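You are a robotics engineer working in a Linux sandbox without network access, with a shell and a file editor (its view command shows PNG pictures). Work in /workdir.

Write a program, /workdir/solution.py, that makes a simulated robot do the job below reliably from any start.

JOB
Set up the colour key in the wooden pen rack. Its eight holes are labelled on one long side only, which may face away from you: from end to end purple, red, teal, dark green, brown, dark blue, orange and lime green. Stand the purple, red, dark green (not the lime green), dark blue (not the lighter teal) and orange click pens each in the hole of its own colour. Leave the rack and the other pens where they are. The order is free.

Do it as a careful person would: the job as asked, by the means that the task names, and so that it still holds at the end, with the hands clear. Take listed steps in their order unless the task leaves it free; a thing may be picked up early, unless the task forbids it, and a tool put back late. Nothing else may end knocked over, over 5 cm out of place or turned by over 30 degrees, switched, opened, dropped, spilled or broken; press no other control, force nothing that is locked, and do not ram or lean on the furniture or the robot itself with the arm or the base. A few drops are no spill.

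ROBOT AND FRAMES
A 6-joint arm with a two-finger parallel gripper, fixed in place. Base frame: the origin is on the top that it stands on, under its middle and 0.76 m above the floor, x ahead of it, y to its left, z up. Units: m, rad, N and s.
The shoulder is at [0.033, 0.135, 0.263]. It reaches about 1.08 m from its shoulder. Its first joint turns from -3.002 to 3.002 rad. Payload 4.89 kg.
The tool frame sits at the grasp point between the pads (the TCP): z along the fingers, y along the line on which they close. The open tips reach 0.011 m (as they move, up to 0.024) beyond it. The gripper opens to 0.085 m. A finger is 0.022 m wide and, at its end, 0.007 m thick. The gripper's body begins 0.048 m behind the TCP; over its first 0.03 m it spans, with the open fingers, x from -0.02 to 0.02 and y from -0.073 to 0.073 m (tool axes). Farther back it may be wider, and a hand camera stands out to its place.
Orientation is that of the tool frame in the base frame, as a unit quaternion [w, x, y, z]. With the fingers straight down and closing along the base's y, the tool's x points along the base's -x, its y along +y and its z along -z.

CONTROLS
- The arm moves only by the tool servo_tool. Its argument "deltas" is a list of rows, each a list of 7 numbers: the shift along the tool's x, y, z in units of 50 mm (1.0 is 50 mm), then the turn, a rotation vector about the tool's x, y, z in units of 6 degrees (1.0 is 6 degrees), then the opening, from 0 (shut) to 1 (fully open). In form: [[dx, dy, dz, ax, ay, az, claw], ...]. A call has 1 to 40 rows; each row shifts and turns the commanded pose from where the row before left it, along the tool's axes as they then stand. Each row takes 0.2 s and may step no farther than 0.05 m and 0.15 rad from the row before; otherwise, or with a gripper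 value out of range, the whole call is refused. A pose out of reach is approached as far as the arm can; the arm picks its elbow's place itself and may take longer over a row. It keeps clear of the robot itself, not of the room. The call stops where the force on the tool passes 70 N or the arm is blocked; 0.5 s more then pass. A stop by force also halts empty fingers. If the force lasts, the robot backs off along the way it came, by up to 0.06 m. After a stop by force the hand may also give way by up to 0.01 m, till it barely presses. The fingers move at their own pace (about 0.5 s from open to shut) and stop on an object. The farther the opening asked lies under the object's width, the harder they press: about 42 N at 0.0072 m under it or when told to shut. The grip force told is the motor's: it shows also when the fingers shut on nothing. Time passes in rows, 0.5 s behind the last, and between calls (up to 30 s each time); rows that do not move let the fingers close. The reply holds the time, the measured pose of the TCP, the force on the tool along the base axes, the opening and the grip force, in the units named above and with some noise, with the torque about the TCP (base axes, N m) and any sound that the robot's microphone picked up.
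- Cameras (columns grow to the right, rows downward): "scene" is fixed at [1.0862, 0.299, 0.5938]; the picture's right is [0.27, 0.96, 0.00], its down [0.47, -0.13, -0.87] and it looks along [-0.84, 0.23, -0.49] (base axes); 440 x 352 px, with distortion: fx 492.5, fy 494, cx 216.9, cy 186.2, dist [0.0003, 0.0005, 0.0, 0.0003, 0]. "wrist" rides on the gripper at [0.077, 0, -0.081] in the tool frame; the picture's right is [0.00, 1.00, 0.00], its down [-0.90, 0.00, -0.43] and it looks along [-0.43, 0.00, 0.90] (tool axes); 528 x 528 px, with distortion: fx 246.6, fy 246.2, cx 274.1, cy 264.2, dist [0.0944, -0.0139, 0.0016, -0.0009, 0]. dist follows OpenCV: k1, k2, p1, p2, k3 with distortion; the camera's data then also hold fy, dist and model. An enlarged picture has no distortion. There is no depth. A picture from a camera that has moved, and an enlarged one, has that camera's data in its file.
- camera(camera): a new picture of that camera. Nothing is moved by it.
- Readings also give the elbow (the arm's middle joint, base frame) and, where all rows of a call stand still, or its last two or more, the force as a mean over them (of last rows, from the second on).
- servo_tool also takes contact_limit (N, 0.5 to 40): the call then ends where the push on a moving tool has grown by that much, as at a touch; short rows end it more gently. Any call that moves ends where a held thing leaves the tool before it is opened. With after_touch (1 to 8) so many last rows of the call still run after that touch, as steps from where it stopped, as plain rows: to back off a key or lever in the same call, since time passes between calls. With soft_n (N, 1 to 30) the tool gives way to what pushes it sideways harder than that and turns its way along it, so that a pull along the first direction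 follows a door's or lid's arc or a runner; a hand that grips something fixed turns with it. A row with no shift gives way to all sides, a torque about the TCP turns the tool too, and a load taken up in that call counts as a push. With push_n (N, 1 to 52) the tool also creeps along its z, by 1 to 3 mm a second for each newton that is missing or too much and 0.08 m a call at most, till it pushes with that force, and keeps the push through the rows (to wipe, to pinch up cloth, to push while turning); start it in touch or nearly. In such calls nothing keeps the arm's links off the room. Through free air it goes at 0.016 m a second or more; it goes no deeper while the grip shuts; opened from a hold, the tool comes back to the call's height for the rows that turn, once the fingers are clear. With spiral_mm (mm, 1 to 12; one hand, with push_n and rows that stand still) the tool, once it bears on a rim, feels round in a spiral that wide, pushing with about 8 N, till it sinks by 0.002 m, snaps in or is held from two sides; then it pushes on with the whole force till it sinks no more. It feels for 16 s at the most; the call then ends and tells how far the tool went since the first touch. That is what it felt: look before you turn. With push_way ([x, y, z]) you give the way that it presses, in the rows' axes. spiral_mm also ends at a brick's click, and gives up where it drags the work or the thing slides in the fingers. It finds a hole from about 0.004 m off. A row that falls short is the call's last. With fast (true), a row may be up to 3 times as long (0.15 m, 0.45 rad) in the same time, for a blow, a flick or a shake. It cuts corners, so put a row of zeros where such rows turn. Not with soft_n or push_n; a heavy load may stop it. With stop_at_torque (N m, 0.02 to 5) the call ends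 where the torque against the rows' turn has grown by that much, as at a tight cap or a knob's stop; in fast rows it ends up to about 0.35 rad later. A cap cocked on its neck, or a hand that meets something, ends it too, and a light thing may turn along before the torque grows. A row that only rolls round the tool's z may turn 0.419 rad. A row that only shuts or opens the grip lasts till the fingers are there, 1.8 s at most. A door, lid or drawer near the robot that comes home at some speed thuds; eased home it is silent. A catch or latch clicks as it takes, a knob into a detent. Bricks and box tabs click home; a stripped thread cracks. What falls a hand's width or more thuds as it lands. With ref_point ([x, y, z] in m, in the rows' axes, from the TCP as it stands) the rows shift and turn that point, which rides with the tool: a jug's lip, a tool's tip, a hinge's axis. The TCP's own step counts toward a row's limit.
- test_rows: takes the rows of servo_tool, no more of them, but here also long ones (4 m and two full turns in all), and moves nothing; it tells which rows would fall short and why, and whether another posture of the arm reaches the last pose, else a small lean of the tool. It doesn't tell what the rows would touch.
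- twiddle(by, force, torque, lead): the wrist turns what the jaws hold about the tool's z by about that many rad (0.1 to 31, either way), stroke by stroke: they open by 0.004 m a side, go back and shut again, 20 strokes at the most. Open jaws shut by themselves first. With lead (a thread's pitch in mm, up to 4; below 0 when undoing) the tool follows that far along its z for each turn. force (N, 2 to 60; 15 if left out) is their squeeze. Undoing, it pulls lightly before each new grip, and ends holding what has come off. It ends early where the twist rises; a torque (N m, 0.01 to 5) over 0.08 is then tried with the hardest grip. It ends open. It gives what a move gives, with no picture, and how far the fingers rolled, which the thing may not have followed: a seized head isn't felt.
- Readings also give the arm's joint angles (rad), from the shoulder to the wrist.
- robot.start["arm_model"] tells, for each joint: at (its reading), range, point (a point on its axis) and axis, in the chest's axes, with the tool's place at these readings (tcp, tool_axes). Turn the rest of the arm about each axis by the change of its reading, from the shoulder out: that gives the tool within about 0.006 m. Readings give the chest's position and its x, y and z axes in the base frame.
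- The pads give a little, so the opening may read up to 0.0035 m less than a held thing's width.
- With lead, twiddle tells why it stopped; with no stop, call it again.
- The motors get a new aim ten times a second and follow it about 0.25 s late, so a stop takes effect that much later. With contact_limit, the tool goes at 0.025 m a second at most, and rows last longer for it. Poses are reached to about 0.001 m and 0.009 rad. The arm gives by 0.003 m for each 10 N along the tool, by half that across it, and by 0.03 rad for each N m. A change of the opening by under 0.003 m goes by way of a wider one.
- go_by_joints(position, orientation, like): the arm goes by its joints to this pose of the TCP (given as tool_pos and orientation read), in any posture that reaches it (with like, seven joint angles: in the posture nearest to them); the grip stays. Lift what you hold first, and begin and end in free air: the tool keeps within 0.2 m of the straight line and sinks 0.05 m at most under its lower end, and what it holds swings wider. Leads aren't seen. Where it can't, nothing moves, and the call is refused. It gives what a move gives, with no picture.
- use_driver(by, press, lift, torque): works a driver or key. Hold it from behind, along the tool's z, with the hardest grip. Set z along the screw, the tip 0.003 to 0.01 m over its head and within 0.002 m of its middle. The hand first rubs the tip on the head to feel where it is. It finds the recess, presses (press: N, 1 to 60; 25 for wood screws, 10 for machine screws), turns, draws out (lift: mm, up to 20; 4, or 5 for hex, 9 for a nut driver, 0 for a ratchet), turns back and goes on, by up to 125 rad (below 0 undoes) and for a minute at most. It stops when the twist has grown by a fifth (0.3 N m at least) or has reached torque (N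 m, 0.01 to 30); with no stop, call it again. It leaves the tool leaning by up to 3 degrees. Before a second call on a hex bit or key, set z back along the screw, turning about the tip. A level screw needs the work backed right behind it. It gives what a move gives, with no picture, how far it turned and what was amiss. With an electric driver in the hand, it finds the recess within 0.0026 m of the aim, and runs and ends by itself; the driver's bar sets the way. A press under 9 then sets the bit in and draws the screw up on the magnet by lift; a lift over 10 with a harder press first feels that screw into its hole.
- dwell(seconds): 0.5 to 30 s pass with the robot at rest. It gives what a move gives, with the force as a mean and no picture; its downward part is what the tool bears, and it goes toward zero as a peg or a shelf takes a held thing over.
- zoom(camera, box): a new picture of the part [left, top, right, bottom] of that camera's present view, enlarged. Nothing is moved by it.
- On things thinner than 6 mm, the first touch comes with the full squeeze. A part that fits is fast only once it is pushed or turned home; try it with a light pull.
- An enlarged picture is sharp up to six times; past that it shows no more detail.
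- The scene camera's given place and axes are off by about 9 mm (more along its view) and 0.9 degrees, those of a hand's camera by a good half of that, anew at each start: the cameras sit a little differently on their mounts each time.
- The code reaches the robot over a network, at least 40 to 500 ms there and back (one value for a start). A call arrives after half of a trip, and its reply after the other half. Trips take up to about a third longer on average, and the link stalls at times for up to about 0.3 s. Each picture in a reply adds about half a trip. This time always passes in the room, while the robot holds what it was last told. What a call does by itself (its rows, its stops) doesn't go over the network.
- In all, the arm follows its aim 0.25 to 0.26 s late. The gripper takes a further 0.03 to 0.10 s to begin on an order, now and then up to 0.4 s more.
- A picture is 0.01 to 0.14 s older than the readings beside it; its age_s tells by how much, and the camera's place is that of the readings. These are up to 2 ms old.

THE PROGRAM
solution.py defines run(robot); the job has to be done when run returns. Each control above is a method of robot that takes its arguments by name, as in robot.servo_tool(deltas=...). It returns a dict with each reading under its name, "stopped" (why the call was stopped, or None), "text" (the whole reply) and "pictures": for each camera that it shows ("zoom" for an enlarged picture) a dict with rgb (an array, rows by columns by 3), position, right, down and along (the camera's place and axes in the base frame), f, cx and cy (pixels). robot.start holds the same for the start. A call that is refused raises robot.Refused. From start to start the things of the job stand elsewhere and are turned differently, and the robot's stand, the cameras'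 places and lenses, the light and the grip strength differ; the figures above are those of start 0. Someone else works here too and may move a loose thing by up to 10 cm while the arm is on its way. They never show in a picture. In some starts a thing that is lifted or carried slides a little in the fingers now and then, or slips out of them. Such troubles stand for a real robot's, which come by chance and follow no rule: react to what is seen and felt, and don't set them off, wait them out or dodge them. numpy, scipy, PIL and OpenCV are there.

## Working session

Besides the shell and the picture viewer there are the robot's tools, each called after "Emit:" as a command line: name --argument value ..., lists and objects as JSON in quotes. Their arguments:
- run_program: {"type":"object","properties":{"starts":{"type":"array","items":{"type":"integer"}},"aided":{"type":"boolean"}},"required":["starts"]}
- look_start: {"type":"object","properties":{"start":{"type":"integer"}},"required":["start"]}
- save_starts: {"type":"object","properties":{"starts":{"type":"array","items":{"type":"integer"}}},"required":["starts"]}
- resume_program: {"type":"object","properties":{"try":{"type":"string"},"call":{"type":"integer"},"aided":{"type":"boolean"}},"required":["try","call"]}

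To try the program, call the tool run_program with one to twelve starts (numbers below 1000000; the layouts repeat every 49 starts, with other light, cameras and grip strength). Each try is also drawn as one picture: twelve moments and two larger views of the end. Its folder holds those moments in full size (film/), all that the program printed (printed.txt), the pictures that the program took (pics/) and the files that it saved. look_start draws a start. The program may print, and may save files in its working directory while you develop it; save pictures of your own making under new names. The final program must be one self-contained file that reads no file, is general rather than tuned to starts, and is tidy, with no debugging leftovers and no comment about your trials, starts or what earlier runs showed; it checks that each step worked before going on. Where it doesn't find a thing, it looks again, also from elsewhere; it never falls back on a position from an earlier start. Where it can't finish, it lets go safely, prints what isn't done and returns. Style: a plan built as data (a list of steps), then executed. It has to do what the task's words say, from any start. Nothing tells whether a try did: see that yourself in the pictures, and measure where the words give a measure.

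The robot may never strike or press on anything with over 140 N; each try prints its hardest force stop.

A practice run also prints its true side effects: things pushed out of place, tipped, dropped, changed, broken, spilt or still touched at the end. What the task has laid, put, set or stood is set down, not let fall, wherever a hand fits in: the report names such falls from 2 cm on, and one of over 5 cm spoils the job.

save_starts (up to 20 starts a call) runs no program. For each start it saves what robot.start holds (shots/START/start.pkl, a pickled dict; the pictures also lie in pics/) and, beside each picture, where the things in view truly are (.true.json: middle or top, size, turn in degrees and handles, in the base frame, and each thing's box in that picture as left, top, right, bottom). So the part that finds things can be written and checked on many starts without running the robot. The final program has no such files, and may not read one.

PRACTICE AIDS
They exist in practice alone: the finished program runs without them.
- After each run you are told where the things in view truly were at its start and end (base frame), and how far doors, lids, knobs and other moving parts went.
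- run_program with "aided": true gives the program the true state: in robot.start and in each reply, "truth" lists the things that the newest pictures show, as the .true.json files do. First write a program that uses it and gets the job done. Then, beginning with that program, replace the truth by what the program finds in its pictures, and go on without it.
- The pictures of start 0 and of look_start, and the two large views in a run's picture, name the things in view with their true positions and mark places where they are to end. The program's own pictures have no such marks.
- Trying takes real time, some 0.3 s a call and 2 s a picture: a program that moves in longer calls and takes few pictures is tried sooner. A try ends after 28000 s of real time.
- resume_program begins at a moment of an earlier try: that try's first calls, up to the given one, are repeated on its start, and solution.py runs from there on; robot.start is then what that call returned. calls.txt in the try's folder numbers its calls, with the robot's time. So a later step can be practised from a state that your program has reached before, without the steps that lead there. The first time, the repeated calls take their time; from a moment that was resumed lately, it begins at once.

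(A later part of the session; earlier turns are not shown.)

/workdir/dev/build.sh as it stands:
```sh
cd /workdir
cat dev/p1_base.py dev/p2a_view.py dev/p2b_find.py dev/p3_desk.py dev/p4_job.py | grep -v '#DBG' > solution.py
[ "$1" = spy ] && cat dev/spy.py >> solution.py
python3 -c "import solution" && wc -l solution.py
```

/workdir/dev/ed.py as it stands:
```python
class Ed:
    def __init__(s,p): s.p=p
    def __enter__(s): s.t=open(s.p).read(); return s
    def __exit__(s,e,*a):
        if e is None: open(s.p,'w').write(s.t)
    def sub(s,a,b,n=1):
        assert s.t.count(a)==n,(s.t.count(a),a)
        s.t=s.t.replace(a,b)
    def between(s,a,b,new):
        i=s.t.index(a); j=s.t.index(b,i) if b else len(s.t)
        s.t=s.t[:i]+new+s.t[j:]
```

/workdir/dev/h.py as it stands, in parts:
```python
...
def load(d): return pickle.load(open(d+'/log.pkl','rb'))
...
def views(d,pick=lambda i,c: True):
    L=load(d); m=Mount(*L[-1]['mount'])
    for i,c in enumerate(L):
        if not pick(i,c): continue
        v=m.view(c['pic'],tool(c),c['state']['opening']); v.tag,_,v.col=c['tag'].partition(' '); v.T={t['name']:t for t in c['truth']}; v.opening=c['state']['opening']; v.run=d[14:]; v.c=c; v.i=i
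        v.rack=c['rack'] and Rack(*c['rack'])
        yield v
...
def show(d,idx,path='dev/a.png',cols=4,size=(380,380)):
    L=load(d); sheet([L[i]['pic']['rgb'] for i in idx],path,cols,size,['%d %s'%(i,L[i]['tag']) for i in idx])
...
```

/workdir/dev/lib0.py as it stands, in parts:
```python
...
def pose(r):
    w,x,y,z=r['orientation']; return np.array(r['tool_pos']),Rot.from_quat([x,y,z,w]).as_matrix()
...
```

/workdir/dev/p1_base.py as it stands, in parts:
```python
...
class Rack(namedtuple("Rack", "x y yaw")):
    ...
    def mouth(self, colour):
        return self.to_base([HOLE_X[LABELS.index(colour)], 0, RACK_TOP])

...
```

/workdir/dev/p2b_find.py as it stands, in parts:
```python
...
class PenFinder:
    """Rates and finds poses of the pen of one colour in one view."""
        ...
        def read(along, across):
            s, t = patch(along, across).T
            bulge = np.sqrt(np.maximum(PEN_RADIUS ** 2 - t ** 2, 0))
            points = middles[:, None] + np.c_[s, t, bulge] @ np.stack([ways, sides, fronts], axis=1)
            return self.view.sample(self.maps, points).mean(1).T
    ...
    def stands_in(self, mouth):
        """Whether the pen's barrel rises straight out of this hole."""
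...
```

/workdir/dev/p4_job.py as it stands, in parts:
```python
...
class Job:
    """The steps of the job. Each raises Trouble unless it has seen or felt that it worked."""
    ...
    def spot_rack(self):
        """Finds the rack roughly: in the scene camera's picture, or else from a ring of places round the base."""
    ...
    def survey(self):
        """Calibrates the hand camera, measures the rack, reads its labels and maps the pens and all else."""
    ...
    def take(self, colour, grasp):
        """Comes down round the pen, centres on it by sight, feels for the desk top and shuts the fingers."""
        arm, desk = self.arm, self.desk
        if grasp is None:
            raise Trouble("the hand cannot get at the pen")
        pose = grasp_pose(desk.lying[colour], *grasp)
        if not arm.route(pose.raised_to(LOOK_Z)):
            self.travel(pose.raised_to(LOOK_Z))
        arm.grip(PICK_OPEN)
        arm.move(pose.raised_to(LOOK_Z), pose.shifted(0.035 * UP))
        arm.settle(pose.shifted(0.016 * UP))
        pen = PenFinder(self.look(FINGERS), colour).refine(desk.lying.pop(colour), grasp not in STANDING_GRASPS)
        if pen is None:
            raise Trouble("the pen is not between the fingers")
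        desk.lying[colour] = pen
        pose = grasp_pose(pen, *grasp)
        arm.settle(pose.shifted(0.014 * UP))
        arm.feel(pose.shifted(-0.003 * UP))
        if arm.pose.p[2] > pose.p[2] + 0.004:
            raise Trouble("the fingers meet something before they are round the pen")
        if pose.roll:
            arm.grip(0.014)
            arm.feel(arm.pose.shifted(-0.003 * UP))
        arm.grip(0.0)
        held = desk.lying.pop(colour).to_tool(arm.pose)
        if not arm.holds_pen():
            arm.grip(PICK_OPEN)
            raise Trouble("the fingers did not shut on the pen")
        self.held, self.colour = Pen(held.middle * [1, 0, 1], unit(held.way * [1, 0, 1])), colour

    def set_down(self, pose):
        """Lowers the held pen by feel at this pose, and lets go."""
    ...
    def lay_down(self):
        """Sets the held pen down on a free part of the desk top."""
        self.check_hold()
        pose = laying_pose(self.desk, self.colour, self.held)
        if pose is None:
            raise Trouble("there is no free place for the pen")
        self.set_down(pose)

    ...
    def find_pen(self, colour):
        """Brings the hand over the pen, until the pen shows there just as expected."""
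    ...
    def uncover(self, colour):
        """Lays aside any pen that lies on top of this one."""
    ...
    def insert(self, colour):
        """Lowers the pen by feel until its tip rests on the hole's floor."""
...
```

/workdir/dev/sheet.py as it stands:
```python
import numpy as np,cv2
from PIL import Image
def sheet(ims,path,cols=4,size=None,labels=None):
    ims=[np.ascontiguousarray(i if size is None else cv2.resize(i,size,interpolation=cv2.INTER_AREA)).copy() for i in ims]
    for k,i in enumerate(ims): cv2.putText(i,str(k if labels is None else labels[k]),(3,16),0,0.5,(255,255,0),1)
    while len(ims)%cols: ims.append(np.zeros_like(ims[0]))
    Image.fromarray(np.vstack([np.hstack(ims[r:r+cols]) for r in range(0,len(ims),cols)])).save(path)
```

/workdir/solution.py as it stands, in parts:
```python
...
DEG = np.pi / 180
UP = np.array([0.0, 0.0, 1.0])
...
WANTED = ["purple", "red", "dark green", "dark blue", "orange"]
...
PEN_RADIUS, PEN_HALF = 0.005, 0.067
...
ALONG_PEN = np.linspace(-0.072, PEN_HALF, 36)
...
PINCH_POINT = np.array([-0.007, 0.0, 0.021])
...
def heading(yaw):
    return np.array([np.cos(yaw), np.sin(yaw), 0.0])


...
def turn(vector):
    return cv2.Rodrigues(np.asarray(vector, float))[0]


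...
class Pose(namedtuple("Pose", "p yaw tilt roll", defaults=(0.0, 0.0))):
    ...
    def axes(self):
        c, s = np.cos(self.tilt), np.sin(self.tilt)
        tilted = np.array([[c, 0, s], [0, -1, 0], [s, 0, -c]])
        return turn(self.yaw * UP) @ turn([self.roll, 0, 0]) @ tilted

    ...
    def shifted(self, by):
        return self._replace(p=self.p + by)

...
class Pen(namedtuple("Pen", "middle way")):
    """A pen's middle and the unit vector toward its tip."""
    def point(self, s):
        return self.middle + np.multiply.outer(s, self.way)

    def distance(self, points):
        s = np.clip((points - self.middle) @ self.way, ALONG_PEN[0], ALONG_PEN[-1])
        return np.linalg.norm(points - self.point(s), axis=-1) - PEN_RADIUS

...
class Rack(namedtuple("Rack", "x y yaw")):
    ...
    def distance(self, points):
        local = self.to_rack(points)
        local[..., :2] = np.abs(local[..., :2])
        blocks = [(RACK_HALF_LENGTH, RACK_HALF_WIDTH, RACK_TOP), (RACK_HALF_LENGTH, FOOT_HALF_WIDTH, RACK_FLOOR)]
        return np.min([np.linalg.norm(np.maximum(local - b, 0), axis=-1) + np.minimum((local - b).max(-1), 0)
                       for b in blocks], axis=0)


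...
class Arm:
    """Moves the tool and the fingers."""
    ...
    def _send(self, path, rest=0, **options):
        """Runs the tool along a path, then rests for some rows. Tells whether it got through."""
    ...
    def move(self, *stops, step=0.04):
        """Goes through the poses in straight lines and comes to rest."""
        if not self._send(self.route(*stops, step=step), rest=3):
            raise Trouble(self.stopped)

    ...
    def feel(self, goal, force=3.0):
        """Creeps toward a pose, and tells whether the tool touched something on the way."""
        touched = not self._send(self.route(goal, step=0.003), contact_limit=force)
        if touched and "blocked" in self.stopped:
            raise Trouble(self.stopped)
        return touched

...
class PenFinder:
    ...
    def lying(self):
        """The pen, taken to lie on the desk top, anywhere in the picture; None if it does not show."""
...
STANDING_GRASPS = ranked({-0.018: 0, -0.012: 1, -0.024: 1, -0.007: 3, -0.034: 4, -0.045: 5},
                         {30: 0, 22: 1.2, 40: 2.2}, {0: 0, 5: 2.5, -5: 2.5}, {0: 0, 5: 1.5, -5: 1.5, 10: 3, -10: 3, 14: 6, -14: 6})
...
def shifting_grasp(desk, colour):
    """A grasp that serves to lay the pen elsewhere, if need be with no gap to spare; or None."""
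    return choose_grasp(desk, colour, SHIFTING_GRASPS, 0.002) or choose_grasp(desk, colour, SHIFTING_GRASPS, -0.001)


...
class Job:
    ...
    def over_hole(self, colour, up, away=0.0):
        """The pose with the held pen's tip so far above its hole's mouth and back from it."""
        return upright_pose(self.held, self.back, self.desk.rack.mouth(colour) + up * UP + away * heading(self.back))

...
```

```bash
cd /workdir; python3 - <<'E'
import sys; sys.path.insert(0,'dev')
from ed import Ed
with Ed('dev/p4_job.py') as e:
    e.sub('''        arm.feel(pose.shifted(-0.003 * UP))
        if arm.pose.p[2]''','''        # A raised pen that is to be laid down is held by the very fingertips, so that it will not drop and roll.
        shallow = pen.middle[2] > PEN_RADIUS and grasp not in STANDING_GRASPS
        arm.feel(pose if shallow else pose.shifted(-0.003 * UP))
        if arm.pose.p[2]''')
E
bash dev/build.sh; cat >> solution.py <<'E'

np.set_printoptions(precision=1,suppress=True,linewidth=160)
def run(robot):
    job=Job(robot); arm=job.arm; job.spot_rack(); job.survey(); col='lime green'; out=[]
    def peek(tag):
        c=robot.zoom(camera='wrist',box=[130,130,420,420]); T={t['name']:t for t in c['truth']}
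        t=T.get('lime green pen clip'); p=T.get('lime green click pen'); b=T.get('lime green pen button')
        out.append('%s r%s y%s h%s pitch%s z%.1f o%.1f'%(tag,t and round(np.degrees(np.arctan2(-t['axis'][2],np.dot(t['axis'],arm.pose.axes[:,1])))),p and round(1000*(p['centre']-arm.pose.p)@arm.pose.axes[:,1],1),p and p['centre'][2],b and b['axis'][2],arm.pose.p[2]*1000,arm.opening*1000))
    g=Arm.grip; var={}
    def grip(self,o):
        if o in(0.0,0.016): peek('pre')
        g(self,var.get(o,o))
        if o in(0.0,0.016): peek('shut' if o==0 else 'open')
    Arm.grip=grip
    job.find_pen('orange'); print(job.desk.lying[col]); job.uncover('orange'); print(' | '.join(out))
    job.take('orange',shifting_grasp(job.desk,'orange')); job.lay_down(); out.clear()
    job.find_pen(col); job.take(col,(0.0,0,0,0)); job.set_down(arm.pose); print(' | '.join(out))
E
```

```text
1232 solution.py
```

Emit:
run_program --starts '[14,63]' --aided true

```text
start 14: the program ran to its end; ended at 177 s after 71 calls; force stops 0; side effects: pen lime was pushed out of place; picture: runs/014_start14/film.png
truly, at the start (base frame, m): orange click pen middle [0.174, 0.698, 0.005], turned 174.0 degrees; orange rack hole top [0.162, 0.575, 0.01], turned 90.0 degrees; blue click pen middle [0.272, 0.543, 0.005], turned 38.0 degrees; blue rack hole top [0.162, 0.549, 0.01], turned 90.0 degrees; green click pen middle [0.309, 0.78, 0.005], turned -95.0 degrees; green rack hole top [0.162, 0.497, 0.01], turned 90.0 degrees; red click pen middle [0.275, 0.422, 0.005], turned 43.0 degrees; red rack hole top [0.163, 0.445, 0.01], turned 90.0 degrees; purple click pen middle [0.428, 0.518, 0.005], turned -6.0 degrees; purple rack hole top [0.163, 0.419, 0.01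], turned 90.0 degrees; pen tin lid middle [0.001, 0.54, 0.026], turned to -0.0 degrees (shut 0.0, open 115.0); pen tin middle [0.0, 0.54, 0.012], turned 90.0 degrees; ruler middle [0.088, 0.55, 0.002], turned 89.0 degrees; pen rack middle [0.162, 0.51, 0.029], turned 90.0 degrees; lime green pen button middle [0.159, 0.699, 0.015], slid to -0.0 (shut 0.0, open 0.008); reading plan sheet middle [-0.06, 0.75, 0.0], its own corners [[0.038, 0.667, 0.0], [0.051, 0.815, 0.001], [-0.158, 0.833, 0.0], [-0.171, 0.685, 0.0]], 100% lying open
truly, at the end (base frame, m): orange click pen middle [0.235, 0.672, 0.005], turned 143.0 degrees; orange rack hole top [0.162, 0.575, 0.01], turned 90.0 degrees; blue click pen middle [0.272, 0.543, 0.005], turned 38.0 degrees; blue rack hole top [0.162, 0.549, 0.01], turned 90.0 degrees; green click pen middle [0.309, 0.78, 0.005], turned -95.0 degrees; green rack hole top [0.162, 0.497, 0.01], turned 90.0 degrees; red click pen middle [0.275, 0.422, 0.005], turned 43.0 degrees; red rack hole top [0.163, 0.445, 0.01], turned 90.0 degrees; purple click pen middle [0.428, 0.518, 0.005], turned -6.0 degrees; purple rack hole top [0.163, 0.419, 0.01], turned 90.0 degrees; lime green click pen middle [0.164, 0.8, 0.005], turned 150.0 degrees; lime green pen clip middle [0.203, 0.777, 0.012], turned to -0.0 degrees (shut 0.0, open 9.0); lime green pen button middle [0.219, 0.768, 0.005], slid to -0.0 (shut 0.0, open 0.008); color key pad middle [0.099, 0.945, 0.004], turned 87.0 degrees; orange pen clip middle [0.271, 0.646, 0.012], turned to -0.0 degrees (shut 0.0, open 9.0); tabbed bible pages middle [0.301, 0.934, 0.018], turned to -0.0 degrees (shut 0.0, open 180.0)
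truly, parts that move: pen tin lid turns from 0 (shut) to 115 (open) degrees: -0 at the start, -0 to -0 on the way, -0 at the end; lime green pen button slides from 0 (shut) to 8 (open) mm: -0 at the start, -0 to -0 on the way, -0 at the end; purple pen clip turns from 0 (shut) to 9 (open) degrees: -0 at the start, -0 to -0 on the way, -0 at the end; blue pen clip turns from 0 (shut) to 9 (open) degrees: -0 at the start, -0 to -0 on the way, -0 at the end; orange pen clip turns from 0 (shut) to 9 (open) degrees: -0 at the start, -0 to -0 on the way, -0 at the end; lime green pen clip turns from 0 (shut) to 9 (open) degrees: -0 at the start, -0 to -0 on the way, -0 at the end; purple pen button slides from 0 (shut) to 8 (open) mm: -0 at the start, -0 to -0 on the way, -0 at the end; blue pen button slides from 0 (shut) to 8 (open) mm: 3.5 at the start, 3.5 to 3.5 on the way, 3.5 at the end
Pen(middle=array([0.2, 0.8, 0. ]), way=array([ 0. ,  1. , -0.1]))
pre r1 y-0.9 h0.009 pitch-0.09 z28.1 o21.8 | shut r-3 y-0.2 h0.01 pitch-0.09 z28.4 o10.0 | pre r-3 y0.0 h0.005 pitch0.01 z24.4 o10.0 | open r0 y0.1 h0.005 pitch0.0 z24.4 o15.7
pre r0 y-0.8 h0.005 pitch0.0 z24.1 o21.7 | shut r-3 y0.4 h0.005 pitch0.0 z24.3 o10.2 | pre r-2 y-0.3 h0.005 pitch0.0 z24.3 o10.2 | open r0 y0.6 h0.005 pitch0.0 z24.3 o15.5

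start 63: the program ran to its end; ended at 162 s after 72 calls; force stops 0; side effects: pen lime was pushed out of place; picture: runs/014_start63/film.png
truly, at the start (base frame, m): orange click pen middle [0.174, 0.698, 0.005], turned 174.0 degrees; orange rack hole top [0.162, 0.575, 0.01], turned 90.0 degrees; blue click pen middle [0.272, 0.543, 0.005], turned 38.0 degrees; blue rack hole top [0.162, 0.549, 0.01], turned 90.0 degrees; green click pen middle [0.309, 0.78, 0.005], turned -95.0 degrees; green rack hole top [0.162, 0.497, 0.01], turned 90.0 degrees; red click pen middle [0.275, 0.422, 0.005], turned 43.0 degrees; red rack hole top [0.163, 0.445, 0.01], turned 90.0 degrees; purple click pen middle [0.428, 0.518, 0.005], turned -6.0 degrees; purple rack hole top [0.163, 0.419, 0.01], turned 90.0 degrees; purple pen clip middle [0.384, 0.522, 0.012], turned to -0.0 degrees (shut 0.0, open 9.0); purple pen button middle [0.365, 0.524, 0.005], slid to -0.0 (shut 0.0, open 0.008); red pen clip middle [0.243, 0.392, 0.012], turned to -0.0 degrees (shut 0.0, open 9.0); coaster middle [0.32, 0.29, 0.003], turned 90.0 degrees; blue pen clip middle [0.237, 0.515, 0.012], turned to -0.0 degrees (shut 0.0, open 9.0); red pen button middle [0.228, 0.378, 0.005], slid to -0.0 (shut 0.0, open 0.008)
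truly, at the end (base frame, m): orange click pen middle [0.234, 0.672, 0.005], turned 143.0 degrees; orange rack hole top [0.162, 0.575, 0.01], turned 90.0 degrees; blue click pen middle [0.272, 0.543, 0.005], turned 38.0 degrees; blue rack hole top [0.162, 0.549, 0.01], turned 90.0 degrees; green click pen middle [0.309, 0.78, 0.005], turned -95.0 degrees; green rack hole top [0.162, 0.497, 0.01], turned 90.0 degrees; red click pen middle [0.275, 0.422, 0.005], turned 43.0 degrees; red rack hole top [0.163, 0.445, 0.01], turned 90.0 degrees; purple click pen middle [0.428, 0.518, 0.005], turned -6.0 degrees; purple rack hole top [0.163, 0.419, 0.01], turned 90.0 degrees; lime green click pen middle [0.165, 0.799, 0.005], turned 150.0 degrees; lime green pen clip middle [0.204, 0.777, 0.012], turned to -0.0 degrees (shut 0.0, open 9.0); green pen clip middle [0.313, 0.824, 0.012], turned to -0.0 degrees (shut 0.0, open 9.0); color key pad middle [0.099, 0.945, 0.004], turned 87.0 degrees; orange pen clip middle [0.27, 0.646, 0.012], turned to -0.0 degrees (shut 0.0, open 9.0); tabbed bible pages middle [0.301, 0.934, 0.018], turned to -0.0 degrees (shut 0.0, open 180.0)
truly, parts that move: purple pen clip turns from 0 (shut) to 9 (open) degrees: -0 at the start, -0 to -0 on the way, -0 at the end; purple pen button slides from 0 (shut) to 8 (open) mm: -0 at the start, -0 to -0 on the way, -0 at the end; red pen clip turns from 0 (shut) to 9 (open) degrees: -0 at the start, -0 to -0 on the way, -0 at the end; blue pen clip turns from 0 (shut) to 9 (open) degrees: -0 at the start, -0 to -0 on the way, -0 at the end; red pen button slides from 0 (shut) to 8 (open) mm: -0 at the start, -0 to -0 on the way, -0 at the end; blue pen button slides from 0 (shut) to 8 (open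) mm: 3.5 at the start, 3.5 to 3.5 on the way, 3.5 at the end; orange pen clip turns from 0 (shut) to 9 (open) degrees: -0 at the start, -0 to -0 on the way, -0 at the end; orange pen button slides from 0 (shut) to 8 (open) mm: -0 at the start, -0 to -0 on the way, -0 at the end
Pen(middle=array([0.2, 0.8, 0. ]), way=array([-0. ,  1. , -0.1]))
pre r1 y-0.1 h0.009 pitchNone z28.9 o22.6 | shut r1 y-0.1 h0.01 pitchNone z29.0 o9.7 | pre r1 y0.5 h0.005 pitchNone z25.0 o9.7 | open r0 y0.4 h0.005 pitchNone z25.1 o15.5
pre r0 y-0.3 h0.005 pitchNone z24.0 o22.2 | shut r-1 y-0.3 h0.005 pitchNone z24.2 o9.9 | pre r-1 y0.3 h0.005 pitchNone z24.4 o9.5 | open r0 y1.0 h0.005 pitchNone z24.3 o15.9
```

```bash
cd /workdir; cat > dev/chaos.py <<'E'

EV={}; _exec2=execute; _send=Arm._send; DROP=[]
def send(self,path,rest=0,**o):
    if DROP and path and len(path)>8:
        k=max(2,int(len(path)*DROP.pop())); _send(self,path[:k]); print('  !drop at',self.pose.p*1000,round(self.pose.tilt/DEG)); self.grip(0.02); self.grip(0.0); self.stopped='the thing left the tool'; return False
    return _send(self,path,rest,**o)
Arm._send=send
def execute(job,plan,failures):
    if 'g' not in EV:
        EV['g']=g=np.random.default_rng(int(abs(job.arm.pose.p.sum())*1e4)+SEED)
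        kinds=[('find_pen','pen'),('pick_up','pen'),('carry','drop'),('carry','held'),(g.choice(['carry','carry','insert']),'rack')]
        for c,i in zip(WANTED,g.permutation(5)): EV[(kinds[i][0],c)]=kinds[i][1]
    g=EV['g']; desk=job.desk
    for step in plan:
        c=''.join(step.arguments); k=EV.pop((step.action.__name__,c),None); d=g.uniform(0.015,0.1)*heading(g.uniform(0,7)); a=g.uniform(-25,25)*DEG
        if k=='pen' and c in desk.lying:
            while desk.rack.distance(desk.lying[c].point(ALONG_PEN)+d).min()<0.02: d=g.uniform(0.015,0.1)*heading(g.uniform(0,7))
            desk.lying[c]=Pen(desk.lying[c].middle+d,turn(a*UP)@desk.lying[c].way)
        if k=='drop': DROP.append(g.uniform(0.1,1))
        if k=='held':
            d=g.uniform(-0.012,0.012); a=g.uniform(-12,12)*DEG; R=turn([0,a,0]); job.held=Pen(PINCH_POINT+R@(job.held.point(d)-PINCH_POINT),R@job.held.way)
        if k=='rack':
            a*=0.3; d[0]=abs(d[0]) if step.action is Job.insert else d[0]; desk.rack=Rack(desk.rack.x+d[0],desk.rack.y+d[1],desk.rack.yaw+a); job.front+=a
            if step.action is Job.insert: job.arm.move(job.arm.pose.shifted(0.05*heading(job.back)),job.over_hole(c,0.03,0.05),job.over_hole(c,0.025))
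        if k: print('  !',k,step.action.__name__,c,np.round(d*1000),round(a/DEG))
        if not _exec2(job,[step],failures): return False
    return True
SEED=0
E
bash dev/build.sh spy; cat dev/chaos.py >> solution.py; python3 -c "import solution"
```

```text
1285 solution.py
```

Emit:
run_program --starts '[16,17,18,19,21]' --aided true

```text
start 16: the program ran to its end; ended at 599 s after 235 calls; force stops 0; side effects: none; picture: runs/015_start16/film.png
truly, at the start (base frame, m): orange click pen middle [0.433, 0.788, 0.005], turned 70.0 degrees; orange rack hole top [0.162, 0.575, 0.01], turned 90.0 degrees; blue click pen middle [0.287, 0.589, 0.005], turned 180.0 degrees; blue rack hole top [0.162, 0.549, 0.01], turned 90.0 degrees; green click pen middle [0.231, 0.761, 0.005], turned 114.0 degrees; green rack hole top [0.162, 0.497, 0.01], turned 90.0 degrees; red click pen middle [0.416, 0.512, 0.005], turned -36.0 degrees; red rack hole top [0.163, 0.445, 0.01], turned 90.0 degrees; purple click pen middle [0.274, 0.491, 0.005], turned 57.0 degrees; purple rack hole top [0.163, 0.419, 0.01], turned 90.0 degrees; red pen clip middle [0.38, 0.538, 0.012], turned to -0.0 degrees (shut 0.0, open 9.0); red pen button middle [0.365, 0.549, 0.005], slid to -0.0 (shut 0.0, open 0.008); blue pen clip middle [0.332, 0.589, 0.012], turned to -0.0 degrees (shut 0.0, open 9.0); blue pen button middle [0.348, 0.589, 0.005], slid to 0.0035 (shut 0.0, open 0.008); purple pen clip middle [0.25, 0.453, 0.012], turned to -0.0 degrees (shut 0.0, open 9.0); purple pen button middle [0.24, 0.437, 0.005], slid to -0.0 (shut 0.0, open 0.008)
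truly, at the end (base frame, m): orange click pen middle [0.386, 0.712, 0.005], turned 70.0 degrees; orange rack hole top [0.164, 0.575, 0.01], turned 91.0 degrees; blue click pen middle [0.167, 0.552, 0.08], turned -136.0 degrees; blue rack hole top [0.164, 0.549, 0.01], turned 91.0 degrees; green click pen middle [0.169, 0.497, 0.079], turned -176.0 degrees; green rack hole top [0.165, 0.497, 0.01], turned 91.0 degrees; red click pen middle [0.163, 0.445, 0.077], turned -2.0 degrees; red rack hole top [0.165, 0.445, 0.01], turned 91.0 degrees; purple click pen middle [0.165, 0.422, 0.077], turned -92.0 degrees; purple rack hole top [0.166, 0.419, 0.01], turned 91.0 degrees; green pen button middle [0.175, 0.497, 0.14], slid to 0.0035 (shut 0.0, open 0.008); green pen clip middle [0.181, 0.498, 0.123], turned to -0.0 degrees (shut 0.0, open 9.0); red pen button middle [0.16, 0.445, 0.141], slid to -0.0 (shut 0.0, open 0.008); purple pen button middle [0.165, 0.426, 0.141], slid to -0.0 (shut 0.0, open 0.008); red pen clip middle [0.168, 0.445, 0.122], turned to -0.0 degrees (shut 0.0, open 9.0); purple pen clip middle [0.171, 0.42, 0.122], turned to -0.0 degrees (shut 0.0, open 9.0)
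truly, parts that move: red pen clip turns from 0 (shut) to 9 (open) degrees: -0 at the start, -0 to -0 on the way, -0 at the end; red pen button slides from 0 (shut) to 8 (open) mm: -0 at the start, -0 to -0 on the way, -0 at the end; blue pen clip turns from 0 (shut) to 9 (open) degrees: -0 at the start, -0 to -0 on the way, -0 at the end; blue pen button slides from 0 (shut) to 8 (open) mm: 3.5 at the start, 3.5 to 3.5 on the way, 3.5 at the end; purple pen clip turns from 0 (shut) to 9 (open) degrees: -0 at the start, -0 to -0 on the way, -0 at the end; purple pen button slides from 0 (shut) to 8 (open) mm: -0 at the start, -0 to -0 on the way, -0 at the end; orange pen button slides from 0 (shut) to 8 (open) mm: -0 at the start, -0 to -0 on the way, -0 at the end; green pen clip turns from 0 (shut) to 9 (open) degrees: -0 at the start, -0 to -0 on the way, -0 at the end
  ! drop carry orange [ 5. 63.  0.] 14
  !drop at [392.3 700.1 110.8] 0
carry(orange): the thing left the tool
  ~at 88 pic 9 [392.4 700.3 110.7] 0.0
  ! pen find_pen dark blue [16.  6.  0.] -19
  ! rack insert dark green [49. 84.  0.] -3
insert(dark green): the rack is not where it was
  ~at 236 pic 25 [232.  582.1 162.3] 0.0099
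inspect_rack(): a pen is no longer in its hole
  ~at 282 pic 29 [326.9 563.4 206.3] 0.0852
  ~moved orange click pen ['carry', 'dark green'] 349 [397. 710.   5.] [386. 712.   5.]
  ~slid 36 ['carry', 'dark green'] [-5.5  0.   9.6] -7.6 err [-11.9  -0.4  -2.2]
  ~slid 37 ['carry', 'dark green'] [ 14.7   0.  -28.6] 21.5 err [-5.1  0.2 -2.4]
  ~slid 38 ['insert', 'dark green'] [-0.3  0.  -0.1] 0.0 err [-5.9 -0.3 -0.9]
  ! held carry red -5.0 5
  ~slid 42 ['carry', 'red'] [0.9 0.  8.7] -5.3 err [ 0.6 -0.4 -0.4]
  ~rack 42 ['carry', 'red'] [ 2.2 -0.9  9.6]
  ! pen pick_up purple [30. 47.  0.] -21
pick_up(purple): the pen is not between the fingers
  ~at 449 pic 47 [291.5 528.4  41.9] 0.0219
All five pens stand in their holes.

start 17: the program ran to its end; ended at 648 s after 232 calls; force stops 0; side effects: none; picture: runs/015_start17/film.png
truly, at the start (base frame, m): orange click pen middle [0.309, 0.597, 0.005], turned -122.0 degrees; orange rack hole top [0.162, 0.575, 0.01], turned 90.0 degrees; blue click pen middle [0.245, 0.627, 0.005], turned -93.0 degrees; blue rack hole top [0.162, 0.549, 0.01], turned 90.0 degrees; green click pen middle [0.261, 0.815, 0.005], turned 40.0 degrees; green rack hole top [0.162, 0.497, 0.01], turned 90.0 degrees; red click pen middle [0.289, 0.481, 0.005], turned 24.0 degrees; red rack hole top [0.163, 0.445, 0.01], turned 90.0 degrees; purple click pen middle [0.413, 0.398, 0.005], turned 67.0 degrees; purple rack hole top [0.163, 0.419, 0.01], turned 90.0 degrees; pen rack middle [0.162, 0.51, 0.029], turned 90.0 degrees; red pen clip middle [0.248, 0.463, 0.012], turned to -0.0 degrees (shut 0.0, open 9.0); red pen button middle [0.231, 0.455, 0.005], slid to -0.0 (shut 0.0, open 0.008); ruler middle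 [0.088, 0.55, 0.002], turned 89.0 degrees; orange pen clip middle [0.333, 0.635, 0.012], turned to -0.0 degrees (shut 0.0, open 9.0); blue pen clip middle [0.247, 0.671, 0.012], turned to -0.0 degrees (shut 0.0, open 9.0)
truly, at the end (base frame, m): orange click pen middle [0.158, 0.578, 0.077], turned -33.0 degrees; orange rack hole top [0.162, 0.574, 0.01], turned 90.0 degrees; blue click pen middle [0.165, 0.551, 0.08], turned -124.0 degrees; blue rack hole top [0.163, 0.548, 0.01], turned 90.0 degrees; green click pen middle [0.165, 0.499, 0.08], turned -112.0 degrees; green rack hole top [0.163, 0.496, 0.01], turned 90.0 degrees; red click pen middle [0.165, 0.442, 0.077], turned 99.0 degrees; red rack hole top [0.163, 0.444, 0.01], turned 90.0 degrees; purple click pen middle [0.164, 0.421, 0.077], turned -93.0 degrees; purple rack hole top [0.163, 0.418, 0.01], turned 90.0 degrees; green pen button middle [0.165, 0.501, 0.14], slid to 0.0035 (shut 0.0, open 0.008); green pen clip middle [0.173, 0.501, 0.124], turned to -0.0 degrees (shut 0.0, open 9.0); red pen button middle [0.165, 0.438, 0.141], slid to -0.0 (shut 0.0, open 0.008); red pen clip middle [0.172, 0.439, 0.122], turned to -0.0 degrees (shut 0.0, open 9.0); purple pen button middle [0.165, 0.425, 0.141], slid to -0.0 (shut 0.0, open 0.008); purple pen clip middle [0.167, 0.431, 0.121], turned to -0.0 degrees (shut 0.0, open 9.0)
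truly, parts that move: red pen clip turns from 0 (shut) to 9 (open) degrees: -0 at the start, -0 to -0 on the way, -0 at the end; red pen button slides from 0 (shut) to 8 (open) mm: -0 at the start, -0 to -0 on the way, -0 at the end; orange pen clip turns from 0 (shut) to 9 (open) degrees: -0 at the start, -0 to -0 on the way, -0 at the end; blue pen clip turns from 0 (shut) to 9 (open) degrees: -0 at the start, -0 to -0 on the way, -0 at the end; purple pen clip turns from 0 (shut) to 9 (open) degrees: -0 at the start, -0 to -0 on the way, -0 at the end; orange pen button slides from 0 (shut) to 8 (open) mm: -0 at the start, -0 to -0 on the way, -0 at the end; blue pen button slides from 0 (shut) to 8 (open) mm: 3.5 at the start, 3.5 to 3.5 on the way, 3.5 at the end; green pen clip turns from 0 (shut) to 9 (open) degrees: -0 at the start, -0 to -0 on the way, -0 at the end
  ! held carry orange -8.0 9
  ~slid 10 ['carry', 'orange'] [ 1.6  0.  15.1] -9.4 err [-0.2 -0.1 -0.8]
  ! pen pick_up dark blue [-12. -78.   0.] -11
pick_up(dark blue): the pen is not between the fingers
  ~at 139 pic 15 [238.1 567.2  42.2] 0.0226
  ! pen find_pen dark green [-42. -70.   0.] -4
  ! rack carry red [-11.  18.   0.] 3
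carry(red): the rack is not where it was
  ~at 354 pic 37 [316.1 473.4 185.6] 0.0097
  ! drop carry purple [ 26. -22.   0.] 21
  !drop at [292.4 322.5 183.8] -53
  ~~ ['carry', 'purple'] 496 heard: thud
carry(purple): the thing left the tool
  ~at 498 pic 47 [292.3 322.5 183.6] 0.0
  ~rack 55 ['carry', 'purple'] [ 1.8 -2.3 -4.5]
All five pens stand in their holes.

start 18: the program ran to its end; ended at 587 s after 219 calls; force stops 0; side effects: none; picture: runs/015_start18/film.png
truly, at the start (base frame, m): orange click pen middle [0.347, 0.796, 0.005], turned -176.0 degrees; orange rack hole top [0.162, 0.575, 0.01], turned 90.0 degrees; blue click pen middle [0.244, 0.578, 0.005], turned -70.0 degrees; blue rack hole top [0.162, 0.549, 0.01], turned 90.0 degrees; green click pen middle [0.279, 0.765, 0.005], turned -174.0 degrees; green rack hole top [0.162, 0.497, 0.01], turned 90.0 degrees; red click pen middle [0.259, 0.428, 0.005], turned 74.0 degrees; red rack hole top [0.163, 0.445, 0.01], turned 90.0 degrees; purple click pen middle [0.415, 0.353, 0.005], turned 99.0 degrees; purple rack hole top [0.163, 0.419, 0.01], turned 90.0 degrees; purple pen clip middle [0.422, 0.309, 0.012], turned to -0.0 degrees (shut 0.0, open 9.0); purple pen button middle [0.425, 0.29, 0.005], slid to -0.0 (shut 0.0, open 0.008); coaster middle [0.32, 0.29, 0.003], turned 90.0 degrees; notepad middle [0.305, 0.145, 0.003], turned 87.0 degrees; red pen button middle [0.242, 0.367, 0.005], slid to -0.0 (shut 0.0, open 0.008); red pen clip middle [0.247, 0.385, 0.012], turned to -0.0 degrees (shut 0.0, open 9.0)
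truly, at the end (base frame, m): orange click pen middle [0.165, 0.572, 0.077], turned 117.0 degrees; orange rack hole top [0.162, 0.575, 0.01], turned 90.0 degrees; blue click pen middle [0.166, 0.549, 0.08], turned 173.0 degrees; blue rack hole top [0.162, 0.549, 0.01], turned 90.0 degrees; green click pen middle [0.165, 0.5, 0.08], turned -150.0 degrees; green rack hole top [0.162, 0.497, 0.01], turned 90.0 degrees; red click pen middle [0.16, 0.442, 0.077], turned 68.0 degrees; red rack hole top [0.162, 0.445, 0.01], turned 90.0 degrees; purple click pen middle [0.165, 0.417, 0.077], turned 137.0 degrees; purple rack hole top [0.162, 0.419, 0.01], turned 90.0 degrees; green pen button middle [0.168, 0.501, 0.14], slid to 0.0035 (shut 0.0, open 0.008); green pen clip middle [0.175, 0.501, 0.124], turned to -0.0 degrees (shut 0.0, open 9.0); blue pen button middle [0.17, 0.549, 0.14], slid to 0.0035 (shut 0.0, open 0.008); blue pen clip middle [0.176, 0.548, 0.124], turned to -0.0 degrees (shut 0.0, open 9.0); orange pen button middle [0.166, 0.569, 0.141], slid to -0.0 (shut 0.0, open 0.008); orange pen clip middle [0.173, 0.571, 0.121], turned to -0.0 degrees (shut 0.0, open 9.0)
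truly, parts that move: purple pen clip turns from 0 (shut) to 9 (open) degrees: -0 at the start, -0 to -0 on the way, -0 at the end; purple pen button slides from 0 (shut) to 8 (open) mm: -0 at the start, -0 to -0 on the way, -0 at the end; red pen button slides from 0 (shut) to 8 (open) mm: -0 at the start, -0 to -0 on the way, -0 at the end; red pen clip turns from 0 (shut) to 9 (open) degrees: -0 at the start, -0 to -0 on the way, -0 at the end; blue pen clip turns from 0 (shut) to 9 (open) degrees: -0 at the start, -0 to -0 on the way, -0 at the end; green pen clip turns from 0 (shut) to 9 (open) degrees: -0 at the start, -0 to -0 on the way, -0 at the end; blue pen button slides from 0 (shut) to 8 (open) mm: 3.5 at the start, 3.5 to 3.5 on the way, 3.5 at the end; green pen button slides from 0 (shut) to 8 (open) mm: 3.5 at the start, 3.5 to 3.5 on the way, 3.5 at the end
  ~grasp ['pick_up', 'dark blue'] dark blue (-0.018, 22, -5, 0)
  ! held carry dark blue 10.0 2
  ~slid 10 ['carry', 'dark blue'] [-9.7  0.  -3.4] 0.0 err [ 0.6  0.2 -0.8]
  ! pen find_pen red [51. 65.  0.] 15
  ! rack carry purple [-48.  42.   0.] 7
carry(purple): the rack is not where it was
  ~at 237 pic 23 [260.6 372.5 185.9] 0.0098
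  ! pen pick_up orange [-26.  37.   0.] 16
  ~grasp ['pick_up', 'orange'] orange None
pick_up(orange): the hand cannot get at the pen
  ~at 334 pic 32 [368.2 798.2 200.6] 0.0852
  ~grasp ['pick_up', 'orange'] orange (-0.018, 22, 0, -10)
  ! drop carry dark green [ 11. -38.   0.] 16
  !drop at [310.2 591.  156.4] 0
carry(dark green): the thing left the tool
  ~at 461 pic 43 [310.2 590.8 156.2] 0.0001
All five pens stand in their holes.

start 19: the program ran to its end; ended at 565 s after 244 calls; force stops 0; side effects: none; picture: runs/015_start19/film.png
truly, at the start (base frame, m): orange click pen middle [0.393, 0.662, 0.005], turned -28.0 degrees; orange rack hole top [0.162, 0.575, 0.01], turned 90.0 degrees; blue click pen middle [0.414, 0.6, 0.005], turned -10.0 degrees; blue rack hole top [0.162, 0.549, 0.01], turned 90.0 degrees; green click pen middle [0.294, 0.762, 0.005], turned 145.0 degrees; green rack hole top [0.162, 0.497, 0.01], turned 90.0 degrees; red click pen middle [0.298, 0.463, 0.005], turned 162.0 degrees; red rack hole top [0.163, 0.445, 0.01], turned 90.0 degrees; purple click pen middle [0.402, 0.435, 0.005], turned -99.0 degrees; purple rack hole top [0.163, 0.419, 0.01], turned 90.0 degrees; red pen clip middle [0.34, 0.449, 0.012], turned to -0.0 degrees (shut 0.0, open 9.0); pen rack middle [0.162, 0.51, 0.029], turned 90.0 degrees; coaster middle [0.32, 0.29, 0.003], turned 90.0 degrees; purple pen clip middle [0.409, 0.479, 0.012], turned to -0.0 degrees (shut 0.0, open 9.0); ruler middle [0.088, 0.55, 0.002], turned 89.0 degrees; blue pen clip middle [0.37, 0.608, 0.012], turned to -0.0 degrees (shut 0.0, open 9.0)
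truly, at the end (base frame, m): orange click pen middle [0.16, 0.578, 0.077], turned -28.0 degrees; orange rack hole top [0.163, 0.575, 0.01], turned 90.0 degrees; blue click pen middle [0.159, 0.553, 0.079], turned -40.0 degrees; blue rack hole top [0.163, 0.549, 0.01], turned 90.0 degrees; green click pen middle [0.166, 0.5, 0.08], turned -152.0 degrees; green rack hole top [0.163, 0.497, 0.01], turned 90.0 degrees; red click pen middle [0.164, 0.443, 0.077], turned 80.0 degrees; red rack hole top [0.163, 0.445, 0.01], turned 90.0 degrees; purple click pen middle [0.163, 0.422, 0.077], turned -74.0 degrees; purple rack hole top [0.163, 0.419, 0.01], turned 90.0 degrees; green pen button middle [0.169, 0.501, 0.14], slid to 0.0035 (shut 0.0, open 0.008); green pen clip middle [0.176, 0.501, 0.124], turned to -0.0 degrees (shut 0.0, open 9.0); blue pen clip middle [0.161, 0.552, 0.124], turned to -0.0 degrees (shut 0.0, open 9.0); blue pen button middle [0.153, 0.558, 0.139], slid to 0.0035 (shut 0.0, open 0.008); red pen button middle [0.163, 0.441, 0.141], slid to -0.0 (shut 0.0, open 0.008); orange pen button middle [0.156, 0.58, 0.141], slid to -0.0 (shut 0.0, open 0.008)
truly, parts that move: red pen clip turns from 0 (shut) to 9 (open) degrees: -0 at the start, -0 to -0 on the way, -0 at the end; purple pen clip turns from 0 (shut) to 9 (open) degrees: -0 at the start, -0 to -0 on the way, -0 at the end; blue pen clip turns from 0 (shut) to 9 (open) degrees: -0 at the start, -0 to -0 on the way, -0 at the end; blue pen button slides from 0 (shut) to 8 (open) mm: 3.5 at the start, 3.5 to 3.5 on the way, 3.5 at the end; orange pen clip turns from 0 (shut) to 9 (open) degrees: -0 at the start, -0 to -0 on the way, -0 at the end; orange pen button slides from 0 (shut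) to 8 (open) mm: -0 at the start, -0 to -0 on the way, -0 at the end; purple pen button slides from 0 (shut) to 8 (open) mm: -0 at the start, -0 to -0 on the way, -0 at the end; red pen button slides from 0 (shut) to 8 (open) mm: -0 at the start, -0 to -0 on the way, -0 at the end
  ! pen find_pen orange [20. -7.  0.] 13
  ! held carry dark blue 1.0 -2
  ~slid 17 ['carry', 'dark blue'] [-1.8  0.  -1.1] 0.0 err [-1.  0. -0.]
  ! rack carry dark green [-14.  42.   0.] -1
carry(dark green): the rack is not where it was
  ~at 217 pic 23 [308.6 536.4 187.3] 0.0099
  ! drop carry red [22. 62.  0.] 0
  !drop at [319.6 454.4 131. ] 0
carry(red): the thing left the tool
  ~at 327 pic 32 [319.5 454.5 130.8] 0.0001
  ! pen pick_up purple [-24.  29.   0.] -5
pick_up(purple): the pen is not between the fingers
  ~at 447 pic 45 [383.4 483.5  42.9] 0.0216
All five pens stand in their holes.

start 21: the program ran to its end; ended at 559 s after 224 calls; force stops 0; side effects: none; picture: runs/015_start21/film.png
truly, at the start (base frame, m): orange click pen middle [0.414, 0.565, 0.005], turned 21.0 degrees; orange rack hole top [0.162, 0.575, 0.01], turned 90.0 degrees; blue click pen middle [0.414, 0.708, 0.005], turned 50.0 degrees; blue rack hole top [0.162, 0.549, 0.01], turned 90.0 degrees; green click pen middle [0.276, 0.738, 0.005], turned -158.0 degrees; green rack hole top [0.162, 0.497, 0.01], turned 90.0 degrees; red click pen middle [0.293, 0.604, 0.005], turned -52.0 degrees; red rack hole top [0.163, 0.445, 0.01], turned 90.0 degrees; purple click pen middle [0.374, 0.491, 0.005], turned 169.0 degrees; purple rack hole top [0.163, 0.419, 0.01], turned 90.0 degrees; red pen clip middle [0.265, 0.639, 0.012], turned to -0.0 degrees (shut 0.0, open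 9.0); pen rack middle [0.162, 0.51, 0.029], turned 90.0 degrees; red pen button middle [0.253, 0.654, 0.005], slid to -0.0 (shut 0.0, open 0.008); lime green pen clip middle [0.16, 0.72, 0.012], turned to -0.0 degrees (shut 0.0, open 9.0); lime green pen button middle [0.16, 0.701, 0.005], slid to -0.0 (shut 0.0, open 0.008); ruler middle [0.088, 0.55, 0.002], turned 89.0 degrees
truly, at the end (base frame, m): orange click pen middle [0.16, 0.577, 0.077], turned -19.0 degrees; orange rack hole top [0.163, 0.575, 0.01], turned 90.0 degrees; blue click pen middle [0.165, 0.546, 0.08], turned 99.0 degrees; blue rack hole top [0.163, 0.549, 0.01], turned 90.0 degrees; green click pen middle [0.159, 0.5, 0.08], turned -36.0 degrees; green rack hole top [0.163, 0.497, 0.01], turned 90.0 degrees; red click pen middle [0.165, 0.446, 0.077], turned -9.0 degrees; red rack hole top [0.163, 0.445, 0.01], turned 90.0 degrees; purple click pen middle [0.164, 0.421, 0.077], turned 10.0 degrees; purple rack hole top [0.163, 0.419, 0.01], turned 90.0 degrees; blue pen clip middle [0.171, 0.538, 0.124], turned to -0.0 degrees (shut 0.0, open 9.0); blue pen button middle [0.165, 0.542, 0.14], slid to 0.0035 (shut 0.0, open 0.008); green pen clip middle [0.163, 0.503, 0.125], turned to -0.0 degrees (shut 0.0, open 9.0); red pen clip middle [0.172, 0.446, 0.122], turned to -0.0 degrees (shut 0.0, open 9.0); green pen button middle [0.155, 0.503, 0.14], slid to 0.0035 (shut 0.0, open 0.008); red pen button middle [0.165, 0.446, 0.141], slid to -0.0 (shut 0.0, open 0.008)
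truly, parts that move: red pen clip turns from 0 (shut) to 9 (open) degrees: -0 at the start, -0 to -0 on the way, -0 at the end; red pen button slides from 0 (shut) to 8 (open) mm: -0 at the start, -0 to -0 on the way, -0 at the end; lime green pen clip turns from 0 (shut) to 9 (open) degrees: -0 at the start, -0 to -0 on the way, -0 at the end; lime green pen button slides from 0 (shut) to 8 (open) mm: -0 at the start, -0 to -0 on the way, -0 at the end; orange pen clip turns from 0 (shut) to 9 (open) degrees: -0 at the start, -0 to -0 on the way, -0 at the end; orange pen button slides from 0 (shut) to 8 (open) mm: -0 at the start, -0 to -0 on the way, -0 at the end; purple pen clip turns from 0 (shut) to 9 (open) degrees: -0 at the start, -0 to -0 on the way, -0 at the end; blue pen clip turns from 0 (shut) to 9 (open) degrees: -0 at the start, -0 to -0 on the way, -0 at the end
  ! held carry orange 9.0 6
  ~slid 10 ['carry', 'orange'] [-11.9   0.    2.4] -4.9 err [-0.3 -0.2 -0.2]
  ~grasp ['pick_up', 'dark blue'] dark blue (-0.018, 30, 0, -10)
  ! rack carry dark blue [75. 53.  0.] 5
carry(dark blue): the rack is not where it was
  ~at 148 pic 16 [366.7 509.1 186. ] 0.0102
  ! drop carry red [26.  2.  0.] 1
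  !drop at [278.6 619.   80.9] 30
carry(red): the thing left the tool
  ~at 250 pic 25 [278.7 619.2  80.7] 0.0
  ! pen find_pen dark green [ 11. -12.   0.] 0
  ! pen pick_up purple [56. -0.  0.] 17
pick_up(purple): the pen is not between the fingers
  ~at 451 pic 46 [449.9 492.9  42.7] 0.0215
All five pens stand in their holes.
```

```bash
cd /workdir; cat > /tmp/a.py <<'E'
exec(open('dev/h.py').read())
d='runs/015_start16'; L=load(d)
print([(i,c['tag'],'orange' in c['lying']) for i,c in enumerate(L) if 9<i<40])
for v in views(d,lambda i,c:c['tag'].startswith('inspect')):
    o=[]
    for col in WANTED: F=PenFinder(v,col); F.stands_in(Rack(0.1625,0.51,np.pi/2).mouth(col)); o.append(F.last)
    print(v.i,np.array(o))
show(d,[10,11,26,29,34,35,36,37],size=(400,400))
E
python3 /tmp/a.py
```

```text
[(10, 'inspect_rack ', False), (11, 'inspect_rack ', False), (12, 'inspect_rack ', False), (13, 'inspect_rack ', False), (14, 'find_pen dark blue', False), (15, 'find_pen dark blue', False), (16, 'pick_up dark blue', False), (17, 'carry dark blue', False), (18, 'carry dark blue', False), (19, 'insert dark blue', False), (20, 'let_go dark blue', False), (21, 'find_pen dark green', False), (22, 'pick_up dark green', False), (23, 'carry dark green', False), (24, 'carry dark green', False), (25, 'insert dark green', False), (26, 'inspect_rack ', False), (27, 'inspect_rack ', False), (28, 'inspect_rack ', False), (29, 'inspect_rack ', False), (30, 'inspect_rack ', False), (31, 'inspect_rack ', False), (32, 'inspect_rack ', False), (33, 'inspect_rack ', False), (34, 'find_pen dark green', False), (35, 'pick_up dark green', False), (36, 'carry dark green', False), (37, 'carry dark green', False), (38, 'insert dark green', False), (39, 'let_go dark green', False)]
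10 [0. 0. 0. 0. 0.]
11 [0.   0.   0.   0.   0.13]
12 [0.   0.   0.   0.   0.17]
13 [0.   0.02 0.   0.   0.52]
26 [0.   0.   0.   0.56 0.  ]
27 [0.   0.03 0.   0.87 0.12]
28 [0.   0.   0.   0.65 0.13]
29 [0.   0.   0.   0.86 0.12]
30 [0.   0.   0.   0.36 0.  ]
31 [0.   0.   0.   0.83 0.14]
32 [0.   0.   0.   0.6  0.19]
33 [0.   0.01 0.   0.89 0.52]
48 [0.   0.72 0.12 0.37 0.07]
49 [0.   0.95 0.71 0.87 0.15]
50 [0.   0.97 0.67 0.58 0.19]
51 [0.   0.97 0.75 0.91 0.51]
59 [0.36 0.72 0.08 0.37 0.05]
60 [0.36 0.98 0.67 0.86 0.15]
61 [0.15 0.98 0.54 0.59 0.17]
62 [0.69 0.98 0.73 0.9  0.55]
```

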